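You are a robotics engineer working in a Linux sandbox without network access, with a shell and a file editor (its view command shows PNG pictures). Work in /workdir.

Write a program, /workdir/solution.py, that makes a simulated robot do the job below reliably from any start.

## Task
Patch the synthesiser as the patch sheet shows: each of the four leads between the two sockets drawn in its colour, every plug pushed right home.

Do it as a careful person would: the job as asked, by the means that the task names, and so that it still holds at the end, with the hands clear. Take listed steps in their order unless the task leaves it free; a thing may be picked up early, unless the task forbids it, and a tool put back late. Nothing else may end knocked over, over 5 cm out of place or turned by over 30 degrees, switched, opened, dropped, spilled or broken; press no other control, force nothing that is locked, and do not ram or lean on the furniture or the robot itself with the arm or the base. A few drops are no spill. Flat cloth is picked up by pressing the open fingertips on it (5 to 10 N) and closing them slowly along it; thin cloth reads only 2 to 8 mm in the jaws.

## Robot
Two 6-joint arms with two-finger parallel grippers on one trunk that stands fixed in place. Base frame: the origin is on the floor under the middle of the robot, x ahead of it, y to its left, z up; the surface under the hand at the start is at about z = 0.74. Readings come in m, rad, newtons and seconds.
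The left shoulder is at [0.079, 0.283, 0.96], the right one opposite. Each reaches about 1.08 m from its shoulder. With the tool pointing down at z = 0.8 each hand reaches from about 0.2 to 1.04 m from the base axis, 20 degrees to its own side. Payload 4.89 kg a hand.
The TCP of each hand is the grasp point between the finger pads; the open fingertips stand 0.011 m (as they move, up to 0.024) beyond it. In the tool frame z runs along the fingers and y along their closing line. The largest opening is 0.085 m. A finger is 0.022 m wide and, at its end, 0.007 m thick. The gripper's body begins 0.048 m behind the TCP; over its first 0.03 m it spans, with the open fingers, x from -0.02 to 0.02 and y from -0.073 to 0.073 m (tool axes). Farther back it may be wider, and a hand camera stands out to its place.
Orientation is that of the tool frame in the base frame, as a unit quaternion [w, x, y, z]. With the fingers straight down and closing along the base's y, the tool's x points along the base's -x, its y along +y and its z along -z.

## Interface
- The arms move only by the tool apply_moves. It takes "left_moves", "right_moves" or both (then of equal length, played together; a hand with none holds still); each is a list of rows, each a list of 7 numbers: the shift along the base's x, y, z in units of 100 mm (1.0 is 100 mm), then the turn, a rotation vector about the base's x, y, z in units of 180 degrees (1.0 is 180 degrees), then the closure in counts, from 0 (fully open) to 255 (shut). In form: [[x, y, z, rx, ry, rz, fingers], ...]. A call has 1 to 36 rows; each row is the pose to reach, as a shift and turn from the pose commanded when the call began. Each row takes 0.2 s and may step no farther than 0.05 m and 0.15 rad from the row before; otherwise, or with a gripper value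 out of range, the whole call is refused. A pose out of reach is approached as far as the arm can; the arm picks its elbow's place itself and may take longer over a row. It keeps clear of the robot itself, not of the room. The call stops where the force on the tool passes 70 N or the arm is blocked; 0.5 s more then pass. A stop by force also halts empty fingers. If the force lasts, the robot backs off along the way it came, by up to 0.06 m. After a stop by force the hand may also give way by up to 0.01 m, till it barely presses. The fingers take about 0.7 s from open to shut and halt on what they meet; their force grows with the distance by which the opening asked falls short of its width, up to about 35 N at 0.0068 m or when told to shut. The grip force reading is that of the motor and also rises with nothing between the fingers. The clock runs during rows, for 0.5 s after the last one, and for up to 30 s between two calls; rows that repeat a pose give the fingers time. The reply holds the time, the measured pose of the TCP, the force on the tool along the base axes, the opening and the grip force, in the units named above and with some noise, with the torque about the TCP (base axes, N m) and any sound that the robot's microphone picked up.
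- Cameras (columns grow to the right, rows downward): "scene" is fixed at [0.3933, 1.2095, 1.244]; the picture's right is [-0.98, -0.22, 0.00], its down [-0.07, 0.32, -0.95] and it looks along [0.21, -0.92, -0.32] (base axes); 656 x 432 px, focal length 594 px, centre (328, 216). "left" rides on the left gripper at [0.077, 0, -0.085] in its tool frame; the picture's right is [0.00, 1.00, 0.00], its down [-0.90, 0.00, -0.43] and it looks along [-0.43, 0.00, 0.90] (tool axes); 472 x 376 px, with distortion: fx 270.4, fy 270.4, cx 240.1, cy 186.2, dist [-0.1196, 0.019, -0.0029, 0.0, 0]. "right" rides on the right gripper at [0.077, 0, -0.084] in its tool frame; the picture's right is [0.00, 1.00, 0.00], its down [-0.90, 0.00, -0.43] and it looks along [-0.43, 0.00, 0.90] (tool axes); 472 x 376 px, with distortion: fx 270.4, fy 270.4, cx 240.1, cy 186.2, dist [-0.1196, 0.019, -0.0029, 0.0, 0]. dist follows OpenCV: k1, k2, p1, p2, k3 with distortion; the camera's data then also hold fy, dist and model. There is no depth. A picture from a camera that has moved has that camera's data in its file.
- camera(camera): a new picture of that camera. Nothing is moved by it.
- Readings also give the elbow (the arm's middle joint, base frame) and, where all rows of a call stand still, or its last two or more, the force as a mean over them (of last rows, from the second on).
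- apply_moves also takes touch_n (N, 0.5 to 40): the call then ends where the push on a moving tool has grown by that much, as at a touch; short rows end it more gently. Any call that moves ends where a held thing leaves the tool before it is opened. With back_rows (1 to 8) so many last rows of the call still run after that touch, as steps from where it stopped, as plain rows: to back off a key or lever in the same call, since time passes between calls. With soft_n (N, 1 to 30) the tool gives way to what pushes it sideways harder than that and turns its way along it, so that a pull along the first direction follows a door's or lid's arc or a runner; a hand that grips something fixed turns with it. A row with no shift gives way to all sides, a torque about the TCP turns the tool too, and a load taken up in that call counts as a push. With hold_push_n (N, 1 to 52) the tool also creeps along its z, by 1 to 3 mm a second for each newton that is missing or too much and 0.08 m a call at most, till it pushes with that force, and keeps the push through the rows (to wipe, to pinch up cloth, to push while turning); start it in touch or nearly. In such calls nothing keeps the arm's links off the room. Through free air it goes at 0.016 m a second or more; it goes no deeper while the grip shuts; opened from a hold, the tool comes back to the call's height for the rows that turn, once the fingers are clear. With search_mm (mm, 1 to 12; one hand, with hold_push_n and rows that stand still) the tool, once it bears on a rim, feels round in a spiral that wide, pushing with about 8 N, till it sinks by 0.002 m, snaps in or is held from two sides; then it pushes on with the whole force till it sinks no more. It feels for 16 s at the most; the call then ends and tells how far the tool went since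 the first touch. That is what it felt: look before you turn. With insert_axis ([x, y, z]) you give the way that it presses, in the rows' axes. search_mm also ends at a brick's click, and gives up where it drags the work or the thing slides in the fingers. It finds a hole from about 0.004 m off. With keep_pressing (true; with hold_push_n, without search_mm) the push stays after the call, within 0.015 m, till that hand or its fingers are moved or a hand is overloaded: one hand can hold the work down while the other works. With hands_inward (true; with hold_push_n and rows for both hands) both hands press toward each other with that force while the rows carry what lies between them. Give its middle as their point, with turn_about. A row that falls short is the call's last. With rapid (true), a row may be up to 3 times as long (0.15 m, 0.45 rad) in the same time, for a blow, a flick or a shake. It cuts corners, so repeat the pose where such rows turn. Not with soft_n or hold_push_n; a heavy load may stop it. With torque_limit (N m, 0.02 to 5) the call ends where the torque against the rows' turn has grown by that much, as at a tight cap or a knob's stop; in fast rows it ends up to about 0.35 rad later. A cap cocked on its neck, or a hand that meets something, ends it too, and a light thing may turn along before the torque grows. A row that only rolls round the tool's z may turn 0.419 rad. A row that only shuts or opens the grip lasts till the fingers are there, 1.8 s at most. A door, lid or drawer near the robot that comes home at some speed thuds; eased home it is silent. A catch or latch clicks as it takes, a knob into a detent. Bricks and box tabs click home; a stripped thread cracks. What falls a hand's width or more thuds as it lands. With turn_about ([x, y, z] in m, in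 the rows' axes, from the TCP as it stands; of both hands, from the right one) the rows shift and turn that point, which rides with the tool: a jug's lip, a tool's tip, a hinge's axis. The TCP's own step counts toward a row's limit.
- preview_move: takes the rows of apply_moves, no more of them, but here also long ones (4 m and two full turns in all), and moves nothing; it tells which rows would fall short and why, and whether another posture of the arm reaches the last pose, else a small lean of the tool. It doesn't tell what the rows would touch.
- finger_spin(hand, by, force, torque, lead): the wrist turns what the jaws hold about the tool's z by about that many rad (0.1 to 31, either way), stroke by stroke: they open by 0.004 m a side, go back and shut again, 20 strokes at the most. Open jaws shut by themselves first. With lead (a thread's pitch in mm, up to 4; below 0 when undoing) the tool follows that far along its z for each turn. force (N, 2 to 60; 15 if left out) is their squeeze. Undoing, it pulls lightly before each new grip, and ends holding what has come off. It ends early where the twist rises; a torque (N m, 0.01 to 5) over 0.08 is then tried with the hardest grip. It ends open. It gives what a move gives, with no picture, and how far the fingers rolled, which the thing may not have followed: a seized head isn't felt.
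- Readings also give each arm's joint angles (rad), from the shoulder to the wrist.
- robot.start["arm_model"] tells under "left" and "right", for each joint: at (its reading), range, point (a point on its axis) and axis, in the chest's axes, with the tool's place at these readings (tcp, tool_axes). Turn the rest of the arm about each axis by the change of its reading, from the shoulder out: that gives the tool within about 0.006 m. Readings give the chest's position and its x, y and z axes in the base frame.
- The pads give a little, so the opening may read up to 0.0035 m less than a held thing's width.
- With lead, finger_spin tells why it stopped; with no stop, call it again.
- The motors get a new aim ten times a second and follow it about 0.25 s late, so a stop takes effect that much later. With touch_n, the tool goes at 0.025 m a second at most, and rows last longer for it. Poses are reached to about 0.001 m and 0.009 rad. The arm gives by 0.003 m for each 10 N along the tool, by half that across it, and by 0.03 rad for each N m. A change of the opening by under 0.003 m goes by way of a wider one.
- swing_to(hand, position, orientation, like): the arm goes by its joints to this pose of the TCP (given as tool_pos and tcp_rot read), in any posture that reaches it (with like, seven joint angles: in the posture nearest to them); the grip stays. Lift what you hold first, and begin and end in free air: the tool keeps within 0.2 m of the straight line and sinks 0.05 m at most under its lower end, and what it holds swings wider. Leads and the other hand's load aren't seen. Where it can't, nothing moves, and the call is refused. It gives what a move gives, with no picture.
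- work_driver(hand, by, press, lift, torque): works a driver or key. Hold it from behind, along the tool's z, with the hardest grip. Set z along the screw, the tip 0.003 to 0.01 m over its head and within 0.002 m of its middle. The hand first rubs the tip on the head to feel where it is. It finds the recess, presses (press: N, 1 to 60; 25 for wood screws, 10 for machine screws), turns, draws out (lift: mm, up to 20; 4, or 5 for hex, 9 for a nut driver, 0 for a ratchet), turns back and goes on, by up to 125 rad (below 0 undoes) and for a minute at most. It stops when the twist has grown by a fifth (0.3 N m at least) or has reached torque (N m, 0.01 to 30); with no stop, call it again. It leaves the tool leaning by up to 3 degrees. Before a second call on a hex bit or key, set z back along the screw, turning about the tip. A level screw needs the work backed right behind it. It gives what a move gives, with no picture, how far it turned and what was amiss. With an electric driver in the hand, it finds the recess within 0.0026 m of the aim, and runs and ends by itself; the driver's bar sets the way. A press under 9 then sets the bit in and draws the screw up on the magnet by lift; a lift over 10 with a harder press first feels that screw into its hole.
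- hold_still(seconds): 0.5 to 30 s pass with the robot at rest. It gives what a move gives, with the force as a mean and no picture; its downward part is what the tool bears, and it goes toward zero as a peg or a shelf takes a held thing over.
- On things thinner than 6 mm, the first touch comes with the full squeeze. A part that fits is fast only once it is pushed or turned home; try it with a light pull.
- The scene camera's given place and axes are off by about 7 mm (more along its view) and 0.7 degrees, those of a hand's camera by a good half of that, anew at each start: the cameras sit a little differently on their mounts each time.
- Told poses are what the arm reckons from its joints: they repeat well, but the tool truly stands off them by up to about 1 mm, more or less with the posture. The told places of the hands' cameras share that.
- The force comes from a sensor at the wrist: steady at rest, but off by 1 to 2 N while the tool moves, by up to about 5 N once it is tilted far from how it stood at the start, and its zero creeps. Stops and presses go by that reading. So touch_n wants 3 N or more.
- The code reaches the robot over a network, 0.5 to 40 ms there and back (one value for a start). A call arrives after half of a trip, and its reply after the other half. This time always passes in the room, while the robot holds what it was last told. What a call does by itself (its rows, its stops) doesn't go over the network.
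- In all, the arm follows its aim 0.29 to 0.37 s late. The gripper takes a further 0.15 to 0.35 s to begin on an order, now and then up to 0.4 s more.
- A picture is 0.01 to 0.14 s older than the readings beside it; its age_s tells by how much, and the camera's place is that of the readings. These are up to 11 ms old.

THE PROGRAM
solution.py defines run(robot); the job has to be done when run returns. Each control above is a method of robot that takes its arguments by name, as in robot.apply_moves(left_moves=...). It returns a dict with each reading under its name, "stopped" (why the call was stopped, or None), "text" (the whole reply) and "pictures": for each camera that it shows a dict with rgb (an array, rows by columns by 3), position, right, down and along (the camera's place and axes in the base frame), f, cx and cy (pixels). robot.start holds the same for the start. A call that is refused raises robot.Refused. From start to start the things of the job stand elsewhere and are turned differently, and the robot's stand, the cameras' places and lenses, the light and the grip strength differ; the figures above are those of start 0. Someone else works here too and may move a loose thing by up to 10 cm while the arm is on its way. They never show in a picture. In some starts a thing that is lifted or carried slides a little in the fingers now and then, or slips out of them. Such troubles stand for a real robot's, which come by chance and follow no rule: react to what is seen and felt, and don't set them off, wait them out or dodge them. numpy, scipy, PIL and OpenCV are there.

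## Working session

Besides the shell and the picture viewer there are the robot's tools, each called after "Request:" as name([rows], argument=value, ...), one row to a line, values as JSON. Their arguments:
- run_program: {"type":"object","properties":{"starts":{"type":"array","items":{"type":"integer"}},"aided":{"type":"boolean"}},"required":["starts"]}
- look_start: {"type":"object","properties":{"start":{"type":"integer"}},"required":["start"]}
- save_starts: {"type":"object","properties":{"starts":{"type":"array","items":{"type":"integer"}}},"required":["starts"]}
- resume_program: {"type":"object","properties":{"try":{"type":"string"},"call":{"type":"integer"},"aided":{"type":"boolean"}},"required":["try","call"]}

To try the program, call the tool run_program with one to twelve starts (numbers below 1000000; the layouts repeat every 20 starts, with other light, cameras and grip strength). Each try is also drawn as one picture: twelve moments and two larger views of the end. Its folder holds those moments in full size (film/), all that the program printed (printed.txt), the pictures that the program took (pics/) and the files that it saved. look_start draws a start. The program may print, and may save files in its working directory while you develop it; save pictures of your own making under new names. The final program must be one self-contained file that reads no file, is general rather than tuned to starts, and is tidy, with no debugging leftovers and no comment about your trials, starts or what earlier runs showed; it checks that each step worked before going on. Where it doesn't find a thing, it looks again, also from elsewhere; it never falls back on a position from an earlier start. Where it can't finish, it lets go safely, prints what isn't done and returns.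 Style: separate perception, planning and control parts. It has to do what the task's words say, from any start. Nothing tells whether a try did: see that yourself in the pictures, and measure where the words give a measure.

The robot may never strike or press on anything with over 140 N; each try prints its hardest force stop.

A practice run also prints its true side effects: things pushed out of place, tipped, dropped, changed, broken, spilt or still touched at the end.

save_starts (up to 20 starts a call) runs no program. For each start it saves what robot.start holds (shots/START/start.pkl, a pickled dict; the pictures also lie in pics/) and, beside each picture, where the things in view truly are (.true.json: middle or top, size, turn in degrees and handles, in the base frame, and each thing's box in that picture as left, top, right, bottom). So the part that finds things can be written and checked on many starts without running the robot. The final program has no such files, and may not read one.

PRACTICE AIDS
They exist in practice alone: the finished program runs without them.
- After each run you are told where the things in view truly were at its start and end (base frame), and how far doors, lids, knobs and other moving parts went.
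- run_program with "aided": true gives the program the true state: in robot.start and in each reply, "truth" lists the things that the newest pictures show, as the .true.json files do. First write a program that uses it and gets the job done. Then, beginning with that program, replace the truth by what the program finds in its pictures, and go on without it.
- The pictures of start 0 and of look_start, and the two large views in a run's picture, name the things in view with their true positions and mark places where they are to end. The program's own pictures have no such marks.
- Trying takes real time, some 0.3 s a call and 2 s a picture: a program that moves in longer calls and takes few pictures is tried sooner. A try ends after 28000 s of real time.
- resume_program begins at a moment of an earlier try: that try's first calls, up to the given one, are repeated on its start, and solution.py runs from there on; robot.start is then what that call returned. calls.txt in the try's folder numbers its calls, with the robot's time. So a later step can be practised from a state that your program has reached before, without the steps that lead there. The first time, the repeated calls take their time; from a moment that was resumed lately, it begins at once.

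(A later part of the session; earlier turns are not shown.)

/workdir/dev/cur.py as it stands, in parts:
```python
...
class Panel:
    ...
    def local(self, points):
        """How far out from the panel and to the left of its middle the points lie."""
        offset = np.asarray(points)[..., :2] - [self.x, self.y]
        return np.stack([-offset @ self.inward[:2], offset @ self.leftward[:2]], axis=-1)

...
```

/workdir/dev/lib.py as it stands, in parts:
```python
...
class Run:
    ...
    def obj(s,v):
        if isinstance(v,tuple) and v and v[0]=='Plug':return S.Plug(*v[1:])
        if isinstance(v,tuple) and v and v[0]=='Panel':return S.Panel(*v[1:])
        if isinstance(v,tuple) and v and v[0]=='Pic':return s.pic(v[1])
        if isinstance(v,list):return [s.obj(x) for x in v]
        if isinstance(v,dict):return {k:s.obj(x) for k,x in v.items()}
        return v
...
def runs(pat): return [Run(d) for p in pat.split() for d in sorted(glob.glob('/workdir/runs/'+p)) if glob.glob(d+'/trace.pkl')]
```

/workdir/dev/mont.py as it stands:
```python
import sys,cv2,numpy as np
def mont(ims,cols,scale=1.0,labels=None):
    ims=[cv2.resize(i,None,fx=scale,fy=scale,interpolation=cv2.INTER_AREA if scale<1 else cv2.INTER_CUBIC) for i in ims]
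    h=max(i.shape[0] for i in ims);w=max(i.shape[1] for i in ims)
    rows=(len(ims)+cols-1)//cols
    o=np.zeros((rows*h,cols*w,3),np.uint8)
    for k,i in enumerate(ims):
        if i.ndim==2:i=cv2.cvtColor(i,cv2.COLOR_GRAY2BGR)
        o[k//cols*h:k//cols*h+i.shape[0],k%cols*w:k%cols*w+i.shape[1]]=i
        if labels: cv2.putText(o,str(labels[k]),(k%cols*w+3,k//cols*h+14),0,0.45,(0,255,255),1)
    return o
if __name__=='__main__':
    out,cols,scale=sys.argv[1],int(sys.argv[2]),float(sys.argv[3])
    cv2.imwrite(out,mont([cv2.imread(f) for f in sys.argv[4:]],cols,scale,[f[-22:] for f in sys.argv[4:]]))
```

```bash
cd /workdir && cat src/e_plan.py; cat dev/build.sh; ls dev; cat dev/shim.py dev/lib.py dev/tr.py
```

```text
# ------------------------------------------------------------------------------------------------
# Planning
# ------------------------------------------------------------------------------------------------

ARM_BASES = {"left": np.array([0.06, 0.42, 0.96]), "right": np.array([0.06, -0.42, 0.96])}
HANG_Z = TABLE_Z + 0.435
LAY_WIDTH = 0.07
HOME_GAP = 0.0025


def overreach(side, position):
    """By how much a place lies beyond the easy reach of the tool, held upright."""
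    offset = position + 0.242 * UP - ARM_BASES[side]
    return np.hypot(np.hypot(*offset[:2]) - 0.11, offset[2]) - 0.795


@dataclass(frozen=True, eq=False)
class Connect:
    """Put a loose plug into a socket."""
    plug: Plug
    socket: int


@dataclass(frozen=True, eq=False)
class PushHome:
    """Push on a plug that stands out of its socket."""
    plug: Plug
    socket: int


@dataclass(frozen=True, eq=False)
class Shift:
    """Lay one plug down at the goal, pulling it from its socket if it is in one."""
    plug: Plug
    goal: Plug


@dataclass(frozen=True, eq=False)
class Carry:
    """Lift a whole lead by its left (0) or right (1) plug and lay it out as the spot shows."""
    plug: Plug
    end: int
    spot: Lead


def lead_between(left, right):
    """The shape that a lead takes between two plugs."""
    t = np.linspace(0, 1, 30)[:, None]
    for handle in np.arange(0.02, 0.2, 0.005):
        cable = ((1 - t) ** 3 * left.point(BOOT_END) + t ** 3 * right.point(BOOT_END)
                 + 3 * t * (1 - t) * ((1 - t) * left.point(BOOT_END - handle)
                                      + t * right.point(BOOT_END - handle)))
        if np.linalg.norm(np.diff(cable, axis=0), axis=1).sum() > CABLE_LENGTH:
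            break
    return Lead(np.vstack([left.axis[::3], cable, right.axis[::3]]), (left, right))


def laying_path(spot, end):
    """The way of the held barrel that sets the hanging plug on its tip, tips it over and lays
    the cable out in a loop."""
    held, hanging = spot.loose[end], spot.loose[1 - end]
    return [hanging.point(ahead) + height * UP
            for ahead, height in ((0.12, 0.355), (0.12, 0.295), (0.02, 0.27), (0.0, 0.195))
            ] + [held.centre + 0.02 * UP]


def nearness(points, others, margin):
    """1 where two sets of points meet as seen from above, 0 where they keep the margin."""
    return max(0.0, 1.0 - cdist(points[:, :2], others[:, :2]).min(initial=margin) / margin)


def finger_crowding(plug, shape):
    fingers = plug.point(np.linspace(-0.012, 0.008, 3)[:, None], [-0.015, 0.015])
    return nearness(fingers.reshape(-1, 3), shape, 0.013)


def clash(lead, other):
    """How much two leads are in each other's way; it is worst at plugs yet to be gripped."""
    return (0.6 * nearness(lead.shape, other.shape, 0.02)
            + sum(1.5 * nearness(plug.axis, second.shape, 0.03)
                  for first, second in ((lead, other), (other, lead)) for plug in first.loose))


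class Planner:
    """Finds the next step toward the patch. Costs are counted in carries of a lead."""

    def __init__(self, scene, patch, tried):
        self.scene, self.panel, self.patch, self.tried = scene, scene.panel, patch, tried
        self.finished = {colour: replace(lead_between(*(self.home(colour, end) for end in (0, 1))),
                                         loose=()) for colour in patch}
        spots = (lead_between(*(self.panel.plug("", out, left + side * LAY_WIDTH / 2) for side in (1, -1)))
                 for out in (0.2, 0.25) for left in np.arange(-0.4, 0.401, 0.02))
        self.spots = [spot for spot in spots if scene.has_room_for(spot.shape)]
        self.clash = functools.cache(clash)
        for name in ("half_done", "lift_cost", "connect_cost", "connect_clash", "reach_cost"):
            setattr(self, name, functools.cache(getattr(self, name)))

    def home(self, colour, end):
        return self.panel.plug(colour, BARREL_HALF, socket_left(self.patch[colour][end]), SOCKET_Z)

    def kind_of(self, step):
        """The key under which the tries of such a step are counted."""
        if isinstance(step, Connect):
            return Connect, step.plug.colour, self.patch[step.plug.colour].index(step.socket)
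        if isinstance(step, Carry):
            return Carry, step.plug.colour, step.end
        return type(step), getattr(step, "socket", None)

    def next_step(self):
        """Mend what is wrong, finish what is begun, else begin the cheapest way to do the rest."""
        for colour, lead in self.scene.leads.items():
            for socket, plug in lead.seated.items():
                if socket not in self.patch[colour]:
                    return Shift(plug, self.resting_place(plug, socket))
                if self.panel.gap(plug) > HOME_GAP and self.tried[PushHome, socket] < 3:
                    return PushHome(plug, socket)
        for colour, lead in self.scene.leads.items():
            if len(lead.loose) == 1:
                (socket,) = set(self.patch[colour]) - set(lead.seated)
                return Connect(lead.loose[0], socket)
        return self.search()

    def resting_place(self, plug, socket):
        """A clear place on the table for the plug, near the socket and its lead's other plug."""
        lead = self.scene.leads[plug.colour]
        (mate,) = (other for other in (*lead.loose, *lead.seated.values()) if other is not plug)
        obstacles = np.vstack([mate.axis] + [other.shape for other in self.scene.leads.values()
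                                             if other is not lead])
        places = [self.panel.plug(plug.colour, out, socket_left(socket) + aside)
                  for out in np.arange(0.08, 0.23, 0.01) for aside in np.arange(-0.1, 0.101, 0.01)]
        return min(places, key=lambda place: (
            nearness(place.axis, obstacles, 0.02) + finger_crowding(place, obstacles)
            + 2 * np.linalg.norm(place.centre - self.panel.socket(socket))
            + 50 * max(0.0, np.linalg.norm(place.centre - mate.centre) - 0.72 * CABLE_LENGTH)))

    def half_done(self, colour, lead, end):
        """Where the other plug comes to lie as this end goes in: it swings out and is dragged."""
        home, mate = self.home(colour, end), lead.loose[1 - end]
        way = mate.point(0.0, 0.04 if end else -0.04) - at_height(home.centre, LYING_Z)
        pull = np.linalg.norm(way)
        swing = np.interp(pull, [0.1, 0.25], [10.0, 80.0]) * (1 if end else -1)
        return Plug(colour, at_height(home.centre, LYING_Z) + way * min(1.0, 0.21 / pull),
                    self.panel.heading + swing), pull

    def lift_cost(self, lead, end, other_colour, other):
        """The cost, as far as one other lead goes, of gripping this end and pulling it away."""
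        cost = 2.0 * finger_crowding(lead.loose[end], other.shape)
        if other is self.scene.leads[other_colour]:
            cost += sum(0.6 + 1.2 * (along if end else 1 - along)
                        for colour, along in lead.under if colour == other_colour)
        if other is lead:
            knuckles = lead.loose[end].point([[-0.02], [0.02]], [-0.06, 0.06])
            cost += 60 * max(0.0, -self.panel.clearance(knuckles).min())
        return cost

    def connect_cost(self, colour, lead, end):
        """The cost of patching a lead from where it lies, this end first, on an empty table."""
        _, pull = self.half_done(colour, lead, end)
        spread = (self.panel.local(lead.loose[1 - end].centre)
                  - self.panel.local(self.home(colour, end).centre))[1] * (1 if end else -1)
        askew = max(abs(wrap(plug.heading - self.panel.heading)) for plug in lead.loose)
        return (0.5 * pull + 60 * max(0.0, pull - 0.27) + 40 * max(0.0, 0.045 - spread)
                + max(0.0, askew - 55) / 15 + 2.0 * lead.crossed + 0.5 * self.tried[Connect, colour, end])

    def connect_clash(self, colour, lead, end, other):
        """What another lead adds to that cost."""
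        mate, _ = self.half_done(colour, lead, end)
        dragged = np.linspace(lead.loose[1 - end].axis[::6], mate.axis[::6], 4).reshape(-1, 3)
        cost = 0.4 * nearness(dragged, other.shape, 0.025) + 0.8 * finger_crowding(mate, other.shape)
        return cost + (self.clash(self.finished[colour], other) if other.loose else 0.0)

    def reach_cost(self, lead, end, spot):
        places = (lead.loose[end].point(0.06) + 0.12 * UP, laying_path(spot, end)[0] + 0.02 * UP)
        return 100 * max(0.0, min(max(overreach(side, place) for place in places) for side in ARM_BASES))

    def options(self, leads):
        """The steps worth trying with the leads lying so: (cost, step, colour, its lead after)."""
        for colour, lead in leads.items():
            if not lead.loose:
                continue
            others = [other for other in leads.values() if other is not lead]

            def patching(lying, end):
                return (self.connect_cost(colour, lying, end)
                        + sum(self.connect_clash(colour, lying, end, other) for other in others))

            lifting = [sum(self.lift_cost(lead, end, *item) for item in leads.items()) for end in (0, 1)]
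            end = min((0, 1), key=lambda end: lifting[end] + patching(lead, end))
            yield (lifting[end] + patching(lead, end), Connect(lead.loose[end], self.patch[colour][end]),
                   colour, self.finished[colour])
            carries = {}
            for spot in self.spots:
                cost, end = min((lifting[end] + self.reach_cost(lead, end, spot)
                                 + 0.15 * self.tried[Carry, colour, end] ** 2, end) for end in (0, 1))
                cost += 1.0 + sum(self.clash(spot, other) for other in others)
                carries[spot] = (cost, Carry(lead.loose[end], end, spot), colour, spot)
            merits = [lambda spot: min(patching(spot, 0), patching(spot, 1))]
            merits += [lambda spot, left=left: 2 * abs(self.panel.local(spot.shape)[:, 1].mean() - left)
                       for left in (0.3, -0.32)]
            for merit in merits if carries else ():
                yield carries[min(carries, key=lambda spot: carries[spot][0] + merit(spot))]

    def search(self):
        """The first step of the cheapest series of steps that patches all leads (A*)."""
        order = itertools.count()
        queue = [(0.0, next(order), 0.0, None, self.scene.leads)]
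        visited = set()
        while True:
            _, _, spent, first, leads = heapq.heappop(queue)
            if not any(lead.loose for lead in leads.values()):
                return first
            if tuple(leads.values()) in visited:
                continue
            visited.add(tuple(leads.values()))
            for cost, step, colour, lead in self.options(leads):
                after = {**leads, colour: lead}
                to_come = sum(min(1.0, self.connect_cost(name, lying, 0), self.connect_cost(name, lying, 1))
                              for name, lying in after.items() if lying.loose)
                heapq.heappush(queue, (spent + cost + to_come, next(order), spent + cost,
                                       first or step, after))

    def landing(self, step, obstacles):
        """The step's spot, or a clear one near it if other leads have been dragged there."""
        lead, others = self.scene.leads[step.plug.colour], Lead(obstacles)
        return min(self.spots, key=lambda spot: (
            clash(spot, others) + self.reach_cost(lead, step.end, spot) + 0.4 * (spot is not step.spot)
            + 2 * np.linalg.norm(spot.shape[0] - step.spot.shape[0])))


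def unfinished(scene, patch):
    """In words, what the scene lacks of the patch."""
    lacks = []
    for colour, sockets in patch.items():
        seated = scene.leads[colour].seated if colour in scene.leads else {}
        for socket in sockets:
            if socket not in seated:
                lacks.append(f"no {colour} plug seen in socket {socket + 1}")
            elif scene.panel.gap(seated[socket]) > HOME_GAP:
                lacks.append(f"the {colour} plug in socket {socket + 1} is not right home")
    return lacks


cd /workdir; cat src/*.py > solution.py; for f in "$@"; do cat dev/$f.py >> solution.py; done; python -c "import solution"
base.py
build.sh
cur.py
geo.py
lib.py
mont.py
pk.py
proto.py
replay.py
shim.py
tr.py


# ---- development shim ----
import pickle as _pk, traceback as _tb, sys as _sys
_run = run
_LOG = []
def _plain(v):
    if isinstance(v, Plug): return ('Plug', v.colour, v.centre, v.heading, v.tilt)
    if isinstance(v, Panel): return ('Panel', v.x, v.y, v.heading)
    if isinstance(v, Picture): return ('Pic', v._n)
    if isinstance(v, Lead): return dict(shape=v.shape, loose=_plain(v.loose), seated=_plain(v.seated), under=v.under, crossed=v.crossed)
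    if isinstance(v, Scene): return dict(panel=_plain(v.panel), leads=_plain(v.leads))
    if isinstance(v, dict): return {k: _plain(x) for k, x in v.items()}
    if isinstance(v, (list, tuple)): return [_plain(x) for x in v]
    if hasattr(v, '__dataclass_fields__'): return dict(kind=type(v).__name__, **{k: _plain(getattr(v, k)) for k in v.__dataclass_fields__})
    if v is None or isinstance(v, (int, float, str, bool, np.generic)) or (isinstance(v, np.ndarray) and v.size < 3000): return v
    return type(v).__name__
def _spy(owner, name):
    f = owner[name] if isinstance(owner, dict) else getattr(owner, name)
    def g(*a, **k):
        try: o = f(*a, **k)
        except Setback as e:
            _LOG.append(('raise', name, str(e))); raise
        _LOG.append((name, _plain(a), _plain(o), _sys._getframe(1).f_code.co_name)); return o
    owner.__setitem__(name, g) if isinstance(owner, dict) else setattr(owner, name, g)
for _n in 'find_leads find_panel_and_seated find_plug_near fit_plug view_held room_beside other_lead_at_shaft calibrate read_sheet'.split():
    if _n in globals(): _spy(globals(), _n)
for _n in 'next_step landing resting_place'.split(): _spy(Planner, _n)
for _n in 'grip line_up enter push_home carry bring'.split(): _spy(Worker, _n)
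_hp = Hand.picture
def _picture(s):
    p = _hp(s); p._n = sum(e[0] == 'pic' for e in _LOG) - 1
    _LOG[-1][2].update(mount=s.mount.copy(), clear=p.clear_rows, pos=s.position, rot=s.rotation.as_matrix()); return p
Hand.picture = _picture
def _stack():
    return '/'.join(f.name for f in _tb.extract_stack()[:-2] if f.name in Worker.__dict__)
class _Rec:
    def __init__(s, r):
        s.r = r; s.Refused = r.Refused; s.start = r.start
    def apply_moves(s, **k):
        o = s.r.apply_moves(**k); _LOG.append(('move', k, {a: b for a, b in o.items() if a != 'truth'}, _stack())); return o
    def camera(s, **k):
        o = s.r.camera(**k); p = dict(o['pictures'][k['camera']]); p.pop('rgb')
        _LOG.append(('pic', k, dict(cam=p, truth=o.get('truth')), _stack())); return o
def run(robot):
    try: _run(_Rec(robot))
    except Exception: print(_tb.format_exc()[-900:])
    _pk.dump(_LOG, open('trace.pkl', 'wb'))
import sys,glob,types,numpy as np,cv2,pickle,time
sys.path.insert(0,'/workdir/dev')
from geo import loadlog,pic
from mont import mont
np.set_printoptions(suppress=True,linewidth=200,precision=4)
src=''.join(open(f).read() for f in sorted(glob.glob('/workdir/src/*.py')))
open('/workdir/dev/cur.py','w').write(src)
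import cur as S
RUNS=sorted(glob.glob('/workdir/runs/00[67]_*'))
def true_panel(L):
    t=[t for l in L for t in l['truth'] if t['name']=='patch synthesiser'][0]
    a=t['yaw']+90;c=np.array(t['centre'])-S.direction(a)*.0575
    return S.Panel(c[0],c[1],a)
def bgr(im,g=1): return np.ascontiguousarray(np.clip(im[...,::-1]*g,0,255).astype(np.uint8))
def draw(sc,step=None,extra=()):
    ch=sc.chart;im=bgr(ch.rgb);im[~sc.table]//=2
    def px(X): return [tuple(int(round(v)) for v in c[::-1]) for c in np.reshape(ch.cells(X),(-1,2))]
    for c,l in sc.leads.items():
        for u in px(l.shape):cv2.circle(im,u,0,(255,255,255))
        for k,p in enumerate((*l.loose,*l.seated.values())):cv2.line(im,*px(p.point([0,.046])),(255,0,255) if k==0 else (0,0,0),1)
    if step is not None:
        cv2.circle(im,px(step.plug.centre)[0],12,(0,255,255))
        if hasattr(step,'spot'):
            for u in px(step.spot.shape):cv2.circle(im,u,1,(0,255,255))
        if hasattr(step,'socket'):cv2.circle(im,px(sc.panel.socket(step.socket))[0],5,(0,255,255))
    return np.ascontiguousarray(im[::-1,::-1][50:,60:-60])
def say(sc,st):
    if st is None:return 'none'
    return type(st).__name__[:4]+' '+st.plug.colour[:1]+(' %d'%st.socket if hasattr(st,'socket') else '%d->%s'%(st.end,np.round(sc.panel.local((st.spot.loose[0].centre+st.spot.loose[1].centre)/2),2)) if hasattr(st,'spot') else '')
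class Run:
    def __init__(s,d):
        s.d=d=glob.glob('/workdir/runs/'+d)[0] if not d.startswith('/') else d;s.name=d.split('/')[-1]
        s.L=pickle.load(open(d+'/trace.pkl','rb'));s.P=[e for e in s.L if e[0]=='pic']
        s.F=sorted((f for f in glob.glob(d+'/pics/*.png') if '/000_' not in f),key=lambda f:int(f.split('/')[-1].split('_')[0]))
    def pic(s,n):
        e=s.P[n][2];p=S.Picture(dict(e['cam'],rgb=cv2.imread(s.F[n])[...,::-1]),e['mount']);p.clear_rows=e['clear'];return p
    def obj(s,v):
        if isinstance(v,tuple) and v and v[0]=='Plug':return S.Plug(*v[1:])
        if isinstance(v,tuple) and v and v[0]=='Panel':return S.Panel(*v[1:])
        if isinstance(v,tuple) and v and v[0]=='Pic':return s.pic(v[1])
        if isinstance(v,list):return [s.obj(x) for x in v]
        if isinstance(v,dict):return {k:s.obj(x) for k,x in v.items()}
        return v
    def true(s,n,pl):
        T=[t for t in s.P[n][2]['truth'] or [] if t['name']==pl.colour+' jack plug']
        return min(T,key=lambda t:np.linalg.norm(t['centre']-pl.point(.01)),default=None)
    def ev(s,name): return [e for e in s.L if e[0]==name]
def runs(pat): return [Run(d) for p in pat.split() for d in sorted(glob.glob('/workdir/runs/'+p)) if glob.glob(d+'/trace.pkl')]
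from lib import *
for R in runs(sys.argv[1]):
    print('==',R.name,end='');ims=[];lab=[];last=None
    for e in R.L:
        k=e[0]
        if k=='find_leads':last=e;q=R.obj(e[1][1])
        if k=='find_panel_and_seated':
            if e[2] is None:print(' [nopanel %d]'%e[1][0][1],end='')
            else:r=R.obj(e[2]);gaps={s:round(r[0].gap(p)*1e3,1) for s,p in sorted(r[1].items())}
        if k=='next_step':
            st=e[2];n=last[1][0][0][1]
            if st is None:print('\n END',gaps)
            else:
                pl=R.obj(st['plug']);t='%s %s %s'%(st['kind'][:4],pl.colour[0],st.get('socket',st.get('end','')))
                print('\n',n,t,np.round(q.local(pl.centre),2),round(pl.heading),'->%s'%np.round(q.local(st['spot']['loose'][0][2]),2) if 'spot' in st else '',end='')
            if len(sys.argv)>2:
                ch=S.map_table(R.obj(last[1][0]),q);sc=S.Scene(q,{c:S.Lead(**R.obj(l)) for c,l in last[2]['leads'].items()},ch,S.find_table(ch,q))
                o=st and types.SimpleNamespace(**{a:(S.Lead(**R.obj(b)) if a=='spot' else R.obj(b)) for a,b in st.items()})
                ims.append(draw(sc,o));lab.append('%d %s'%(n,t if st else 'end'))
        if k=='fit_plug' and len(e[1][1])==2:
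            f=R.obj(e[2])
            if f:
                t=R.true(e[1][1][1][1],f);print(' fit z%.1f t%.0f'%((f.centre[2]-S.LYING_Z)*1e3,f.tilt),end='')
                if t:d=(f.point(.01)-t['centre'])*1e3;print(' (z%.0f t%d e %.1f %.1f %.0f)'%((t['centre'][2]-S.LYING_Z)*1e3,t['tilt'],d@S.direction(f.heading),d@S.direction(f.heading+90),(f.heading-t['yaw']+180)%180-90),end='')
        if k=='room_beside' and min(e[2])<.023:print(' room',np.round(np.array(e[2])*1e3),end='')
        if k=='other_lead_at_shaft' and e[2]:print(' DRAW',end='')
        if k=='view_held':v=e[2];print(' held',v and '%.1f %.1f %.1f%s'%(v['ahead']*1e3,v['left']*1e3,v['stretch']*1e3,' HOOK'*v['hooked']),end='')
        if k=='move':
            side=list(e[1])[0][:-6];F=np.linalg.norm(e[2][side+'_contact_force']);w=e[3].split('/')[-1]
            if 'out of reach' in e[2]['text']:print(' [reach %s]'%e[3],end='')
            if e[2]['stopped']:print(' [stop %s %.0fN]'%(w,F),end='')
            if w=='push_home':print(' %.0f%s'%(F,'*'*('snap' in e[2]['text'])),end='')
            elif 'heard' in e[2]['text']:print(' [%s %s]'%(w,[l for l in e[2]['text'].split('\n') if 'heard' in l][0]),end='')
        if k=='raise' and e[1]!='carry':print(' !!'+e[2][-22:],end='')
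    if ims:cv2.imwrite('/workdir/tmp/a.png',mont(ims[slice(*eval(sys.argv[2]))],4,.62,lab[slice(*eval(sys.argv[2]))]))
```

```bash
cd /workdir && python dev/tr.py '008_*' | cut -c1-260 | head -50; ls -la --time-style=full-iso runs/008_start2 | head -12; ls -la --time-style=full-iso runs/008_start104 | head -12; head -5 runs/008_start2/calls.txt | cut -c1-300
```

```text
== 008_start104
 10 Carr y 0 [0.09 0.1 ] 0 ->[0.25 0.18] fit z4.3 t4 (z0 t90 e -1.5 -0.4 -0) [stop set_down 1N]
 16 Carr r 0 [ 0.15 -0.13] 5 ->[0.25 0.08] fit z1.9 t3 (z0 t90 e -0.7 -0.3 -0)
 22 Conn g 9 [ 0.12 -0.07] 15  fit z-4.3 t-1 (z0 t90 e -0.7 -0.4 0) held 0.4 0.0 -0.6 10 9 10 10* 10 13 16 10
 28 Conn g 7 [ 0.12 -0.03] 65  fit z-7.2 t-3 (z0 t90 e 0.8 1.0 0) held 2.9 -0.2 2.9 11 11 11 11* 11 12 16 10
 34 Conn g 7 [ 0.01 -0.1 ] 0  !! not where it was seen
 38 Conn r 2 [0.25 0.08] 0  fit z3.7 t4 (z0 t87 e -1.2 -0.6 0) room [23. 30.] held -2.3 -0.0 -4.8 [stop advance_to 2N] [stop enter 1N] 10 10 10 10* 11 16 5
 44 Conn r 4 [ 0.21 -0.03] -95  fit z0.9 t-0 (z0 t90 e 0.3 -1.7 -1) held 1.8 0.2 0.3 10 10 10 10* 12 14 17 11
 50 Carr b 0 [0.1  0.23] -20 ->[ 0.25 -0.08] fit z-4.8 t-0 (z0 t90 e -0.1 -0.7 0)
 56 Conn y 0 [0.25 0.18] 0  fit z3.8 t4 (z0 t90 e -1.5 -0.8 -0) held -4.1 -0.3 -5.6 [stop advance_to 1N] [stop enter 1N] 11 11 11 11* 12 14 16 10
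 62 Conn y 5 [0.2  0.06] -85  fit z3.1 t1 (z0 t90 e -0.4 -1.6 -1) held -0.8 -0.3 -2.3 12 13 11* 13 15 18 11
 68 Conn b 8 [ 0.26 -0.16] -5  fit z-2.3 t1 (z0 t90 e -0.5 0.4 -0) held -0.5 0.1 -1.5 10 10 10 9* 10 10 18 8
 74 Conn b 6 [ 0.17 -0.03] 80  fit z-3.8 t1 (z0 t86 e 1.7 0.6 -1) held -2.2 0.1 -4.2 [stop advance_to 2N] [stop enter 1N] [stop advance_to 3N] 5 6 8 10 12 14 17 18 20 16 16 15 15 15 8
 END {0: -0.1, 2: -0.5, 4: -0.4, 5: -0.3, 6: 1.7, 7: -0.4, 8: -0.3, 9: -0.2}
== 008_start2
 10 Carr r 0 [ 0.1  -0.11] 0 ->[ 0.25 -0.24] fit z3.5 t4 (z0 t90 e 0.6 0.1 0)
 16 Conn g 9 [ 0.1  -0.06] -10  fit z3.0 t5 (z0 t90 e 0.6 0.6 0) held -3.6 0.1 -5.6 11 11 11* 10 14 18 10
 22 Conn g 7 [ 0.08 -0.02] 50  fit z-1.9 t2 (z0 t90 e 0.5 -1.1 0) held -1.7 0.1 -2.2 10 10 10* 11 12 13 18 8
 28 Conn y 0 [0.12 0.13] -30  fit z11.1 t7 (z0 t88 e 0.6 -0.2 0) !! is not in the fingers
 33 Conn y 0 [0.12 0.13] -30  fit z11.3 t6 (z0 t88 e 1.1 0.4 1) !! is not in the fingers
 38 Conn y 5 [0.12 0.1 ] -20  fit z9.4 t8 (z0 t90 e 0.3 0.5 -0) room [23. 30.] held -9.7 -0.0 -8.7 !!s badly in the fingers [stop set_down 3N]
 44 Carr b 0 [0.13 0.24] 20 ->[ 0.25 -0.06] fit z-5.0 t-2 (z0 t90 e 1.7 -0.6 -0)
 50 Conn y 5 [ 0.08 -0.02] 0  fit z10.1 t7 (z0 t90 e 0.5 -0.4 0) held -9.1 0.0 -8.1 !!s badly in the fingers [stop set_down 2N]
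 56 Conn y 5 [ 0.08 -0.02] -5  fit z9.8 t7 (z0 t90 e 0.7 -0.0 -0) held -9.2 0.1 -8.2 !!s badly in the fingers [stop set_down 2N]
 62 Conn y 0 [0.1  0.12] 40  fit z2.0 t2 (z0 t90 e 0.2 -0.6 0) held 0.8 0.3 -1.2 10 10* 11 10 15 9
 68 Conn y 5 [0.08 0.01] -50  fit z3.9 t0 (z0 t90 e 0.0 1.1 -0) held -0.4 0.2 -1.9 [stop advance_to 2N] [stop enter 1N] [stop advance_to 2N] 2 6 8 11 13 14 14 13 15 13 13 14 14* 15 8 [nopanel 73]
 75 Conn b 8 [ 0.26 -0.13] -5  fit z2.1 t4 (z0 t90 e 0.7 0.4 -1) held -2.6 0.2 -4.6 11 11* 11 13 14 19 10
 81 Conn b 6 [ 0.19 -0.03] 85  fit z-1.0 t1 (z0 t86 e 0.7 -0.7 -1) held -0.2 0.3 -3.2 [stop advance_to 2N] [stop enter 2N] [stop advance_to 3N] 1 5 8 12 14 16 16 19 19 19 14 15 14 16 8 [nopanel 86]
 88 Push b 6 [ 0.02 -0.06] 0  fit z30.1 t4 (z27 t89 e 1.2 -0.5 -0) 10 10 10 11* 11 16 6
 93 Carr r 1 [ 0.26 -0.32] -10 ->[0.25 0.12] fit z4.1 t4 (z0 t90 e -0.0 -0.2 -0) [stop set_down 3N]
 99 Conn r 2 [0.25 0.11] 5  fit z2.2 t0 (z0 t90 e 0.9 -0.3 0) held 0.6 -0.0 -0.9 10 10* 10 13 13 18 9
 105 Conn r 4 [ 0.17 -0.01] -75  fit z4.3 t2 (z0 t87 e -0.0 0.7 1) held -1.7 0.0 -3.7 [stop advance_to 2N] [stop enter 2N] [stop advance_to 2N] 4 8 8 13 15 18 17 13 12 13 12 12 13 12* 6
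 END {0: -0.6, 2: -0.4, 4: 0.1, 5: 0.1, 6: 0.0, 7: -0.0, 8: 0.1, 9: -0.3}
total 5624
drwxr-xr-x  4 agent agent    4096 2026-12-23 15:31:28.741588065 +0000 .
drwxr-xr-x 19 agent agent    4096 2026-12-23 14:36:12.845448206 +0000 ..
-rw-r--r--  1 agent agent   11638 1970-01-01 00:00:00.000000000 +0000 calls.txt
drwxr-xr-x  2 agent agent    4096 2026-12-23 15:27:32.225578089 +0000 film
-rw-r--r--  1 agent agent 1438191 1970-01-01 00:00:00.000000000 +0000 film.png
-rw-r--r--  1 agent agent 2563338 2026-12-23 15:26:56.833576596 +0000 log.pkl
drwxr-xr-x  2 agent agent   12288 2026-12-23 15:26:52.392968419 +0000 pics
-rw-r--r--  1 agent agent     321 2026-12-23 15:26:56.819125475 +0000 printed.txt
-rw-r--r--  1 agent agent   61838 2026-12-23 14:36:12.850896421 +0000 solution.py
-rw-r--r--  1 agent agent 1645618 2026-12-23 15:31:28.757588066 +0000 trace.pkl
total 4548
drwxr-xr-x  4 agent agent    4096 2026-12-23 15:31:14.737587474 +0000 .
drwxr-xr-x 19 agent agent    4096 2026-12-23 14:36:12.845448206 +0000 ..
-rw-r--r--  1 agent agent    8696 1970-01-01 00:00:00.000000000 +0000 calls.txt
drwxr-xr-x  2 agent agent    4096 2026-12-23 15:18:50.665556090 +0000 film
-rw-r--r--  1 agent agent 1368111 1970-01-01 00:00:00.000000000 +0000 film.png
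-rw-r--r--  1 agent agent 1943490 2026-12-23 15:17:33.565552839 +0000 log.pkl
drwxr-xr-x  2 agent agent    4096 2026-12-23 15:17:20.620381856 +0000 pics
-rw-r--r--  1 agent agent      99 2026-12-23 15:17:33.556997669 +0000 printed.txt
-rw-r--r--  1 agent agent   61838 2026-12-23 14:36:12.772225414 +0000 solution.py
-rw-r--r--  1 agent agent 1238755 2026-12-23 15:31:14.745587475 +0000 trace.pkl
1 2.1 s apply_moves
2 4.3 s apply_moves
3 4.4 s camera
4 7.4 s apply_moves
5 7.4 s camera
```

```bash
cd /workdir && for d in runs/*; do echo $d $(stat -c %y $d/solution.py | cut -c12-19) $(stat -c %y $d/printed.txt | cut -c12-19) $(tail -1 $d/calls.txt) $(grep -c camera $d/calls.txt); done; cat runs/008_start104/printed.txt; ls runs/008_start104/pics | wc -l
```

```text
runs/002_start0 13:16:39 13:17:05 20 16.8 s camera 10
runs/003_start0 13:18:26 13:20:11 69 58.9 s camera 24
runs/004_start3 13:21:45 13:22:53 28 32.4 s camera 12
runs/006_start1 13:32:46 13:47:34 332 442.4 s camera 93
runs/006_start12 13:32:44 13:48:09 330 447.0 s camera 93
runs/006_start2 13:32:47 13:48:13 336 469.0 s camera 93
runs/006_start6 13:32:44 13:51:45 392 529.3 s camera 109
runs/007_start104 13:54:32 13:56:44 47 69.1 s camera 20
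runs/007_start207 13:54:32 13:56:50 47 71.0 s camera 20
runs/007_start23 13:54:33 13:56:48 47 69.4 s camera 20
runs/007_start25 13:55:07 13:57:21 47 69.5 s camera 20
runs/007_start26 13:55:10 13:57:25 47 71.4 s camera 20
runs/007_start308 13:55:10 13:57:18 47 70.5 s camera 20
runs/007_start32 13:55:08 13:57:23 47 75.4 s camera 20
runs/007_start36 13:54:32 13:56:50 47 69.8 s camera 20
runs/008_start104 14:36:12 15:17:33 386 727.7 s apply_moves 82
runs/008_start2 14:36:12 15:26:56 515 925.6 s apply_moves 113
Trying again: the green plug is not where it was seen.
All four leads are patched and pushed home.
170
```

```bash
cd /workdir && cat > tmp/t5.py <<'E'
import sys;sys.path.insert(0,'/workdir/dev')
from lib import *
from collections import Counter
for R in runs(sys.argv[1]):
    T=Counter();N=Counter();t=0
    for e in R.L:
        if e[0]=='move':
            k=e[3].replace('do/','').replace('/look_from','');T[k]+=e[2]['time']-t;N[k]+=1;t=e[2]['time']
    print(R.name,t)
    for k,v in T.most_common(24):print('  %-45s %4d %6.1f'%(k,N[k],v))
E
python tmp/t5.py 008_start104
```

```text
008_start104 727.7
  carry/bring                                     30  147.6
  pick_up/grip                                    49  103.1
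  line_up/bring                                   27   81.6
  push_home                                       69   79.6
  survey                                          26   60.5
  carry/pick_up/grip                              18   36.1
  calibrate                                        8   27.6
  push_home/release                               16   25.6
  enter/advance_to                                 8   24.8
  survey/look_at_panel                            13   24.5
  push_home/advance_to                             8   22.9
  pick_up/bring                                    8   20.5
  enter                                            3   16.4
  pick_up/grip/take_hand/park                      2   11.1
  carry/set_down/release                           6    9.6
  calibrate/take_hand/park                         3    8.2
  carry/pick_up/bring                              3    7.6
  carry/set_down                                   3    6.2
  carry/pick_up/grip/take_hand/park                1    5.5
  park                                             1    4.9
  read_patch                                       1    2.6
  let_go/release                                   1    1.2
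```

```bash
cd /workdir && cat > tmp/t6.py <<'E'
import sys;sys.path.insert(0,'/workdir/dev')
from lib import *
for R in runs(sys.argv[1]):
    print('\n',R.name)
    for e in R.L:
        if e[0]=='find_leads':q=R.obj(e[1][1])
        if e[0]=='next_step' and e[2] and e[2]['kind']!='Carry':print('\n',e[2]['kind'][:4],e[2].get('socket'),'P %.1f %.1f %.1f:'%(q.x*1e3,q.y*1e3,q.heading),end='')
        if e[0]=='move' and ('push_home' in e[3] or 'enter' in e[3]) and 'release' not in e[3]:
            s=list(e[1])[0][:-6];p=np.array(e[2][s+'_tool_pos']);F=np.array(e[2][s+'_contact_force'])
            print(' %.1f/%.0f%s'%((q.local(p)[0]-.018)*1e3,-F@q.inward,'*'*('snap' in e[2]['text'])),end='')
            if 'enter' in e[3]:print('(z%.1f Fz%.0f)'%((p[2]-S.GRIP_DEPTH-S.SOCKET_Z)*1e3,F[2]),end='')
E
python tmp/t6.py '008_*'
```

```text
 008_start104

 Conn 9 P 754.0 55.0 1.5: 17.4/3(z0.3 Fz0) 3.6/9 2.6/9 1.7/9 0.5/9 -0.5/10* -1.5/9 -1.5/12 -1.6/15 -1.6/9
 Conn 7 P 754.1 55.1 1.6: 18.1/4(z-1.7 Fz-3) 5.1/10 3.8/10 3.1/10 2.1/10 0.9/10* -0.0/10 -0.3/12 -0.4/15 -0.3/10
 Conn 7 P 754.0 54.8 1.6:
 Conn 2 P 755.6 54.8 1.7: 30.2/1(z0.5 Fz0) 11.9/1(z2.7 Fz0) 4.4/9 3.8/10 2.8/10 1.9/10 0.7/10* 0.1/11 0.0/16 0.1/5
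 Conn 4 P 754.1 55.2 1.6: 18.0/4(z0.3 Fz3) 3.5/9 2.1/9 1.1/9 1.1/9 -0.1/9* -0.8/11 -0.8/13 -0.9/16 -0.9/10
 Conn 0 P 754.2 55.1 1.6: 29.6/1(z0.1 Fz-0) 8.7/1(z3.5 Fz0) 4.7/11 3.5/11 2.2/11 1.2/11 0.2/10* -0.4/11 -0.5/13 -0.7/16 -0.6/10
 Conn 5 P 754.1 55.2 1.5: 17.8/5(z0.1 Fz4) 3.7/11 2.8/11 2.0/11 0.9/11* -0.5/12 -0.6/14 -0.7/17 -0.6/10
 Conn 8 P 754.2 54.9 1.5: 17.8/3(z-1.0 Fz-1) 3.2/9 3.0/10 1.6/9 0.4/9 -0.7/9* -1.5/9 -1.5/10 -1.7/16 -1.6/7
 Conn 6 P 754.3 55.0 1.5: 27.6/2(z-0.6 Fz1) 16.0/1(z2.6 Fz-0) 8.3/-2 8.2/-1 8.1/3 8.1/6 8.0/9 8.0/12 8.0/13 7.9/16 7.7/18 6.7/20 4.2/16 3.1/15 1.7/15 1.2/14 -0.3/15 -0.4/6
 008_start2

 Conn 9 P 756.7 -112.5 0.0: 16.7/4(z1.7 Fz1) 4.2/10 3.2/10 3.2/10 1.8/10* 0.7/9 0.4/13 0.3/17 0.4/10
 Conn 7 P 756.6 -112.4 0.1: 17.6/4(z0.4 Fz2) 4.5/10 2.8/9 2.0/9 0.5/9* -0.3/10 -0.6/11 -0.7/12 -0.7/17 -0.7/8
 Conn 0 P 756.4 -112.1 0.1:
 Conn 0 P 756.6 -112.3 0.2:
 Conn 5 P 756.9 -112.5 0.4:
 Conn 5 P 756.8 -112.5 0.2:
 Conn 5 P 756.9 -112.3 0.1:
 Conn 0 P 756.7 -112.6 0.1: 17.9/5(z-0.3 Fz2) 3.2/10 2.6/9 0.8/10* 0.5/10 -0.5/10 -0.5/15 -0.5/9
 Conn 5 P 756.7 -112.1 -0.0: 28.4/1(z0.5 Fz2) 10.2/0(z2.3 Fz1) 9.3/-2 9.4/0 9.3/5 9.3/7 9.2/11 8.9/13 7.6/13 6.7/13 5.7/13 4.5/14 4.0/13 2.7/13 1.5/13 0.7/13* -0.1/14 0.0/8
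 Conn 8 P 756.8 -112.2 0.2: 17.6/4(z0.3 Fz4) 4.5/9 3.4/9 2.3/9* 1.1/9 0.7/11 0.7/13 0.6/18 0.6/9
 Conn 6 P 757.5 -111.8 0.0: 29.9/1(z-0.1 Fz1) 17.1/2(z2.1 Fz0) 13.8/-3 13.9/1 13.8/5 13.8/7 13.7/11 13.5/13 12.8/16 12.8/16 12.4/19 11.6/19 10.7/18 7.9/14 7.5/15 6.3/14 5.8/16 5.4/7
 Push 6 P 757.3 -112.3 0.2: 5.5/9 4.5/9 3.6/10 2.9/9 1.3/10* 0.9/10 0.4/15 0.5/6
 Conn 2 P 757.4 -112.0 0.1: 17.2/3(z0.3 Fz1) 3.9/9 2.9/9 1.8/9* 0.7/10 0.7/12 0.7/12 0.6/17 0.6/8
 Conn 4 P 757.6 -112.0 0.0: 31.0/2(z-1.5 Fz1) 13.3/1(z2.3 Fz2) 12.7/1 12.7/4 12.7/7 12.7/8 12.6/12 12.5/14 11.8/17 11.2/17 8.3/12 7.3/12 6.4/12 5.6/11 4.3/12 3.9/13 2.2/12* 2.2/6
```

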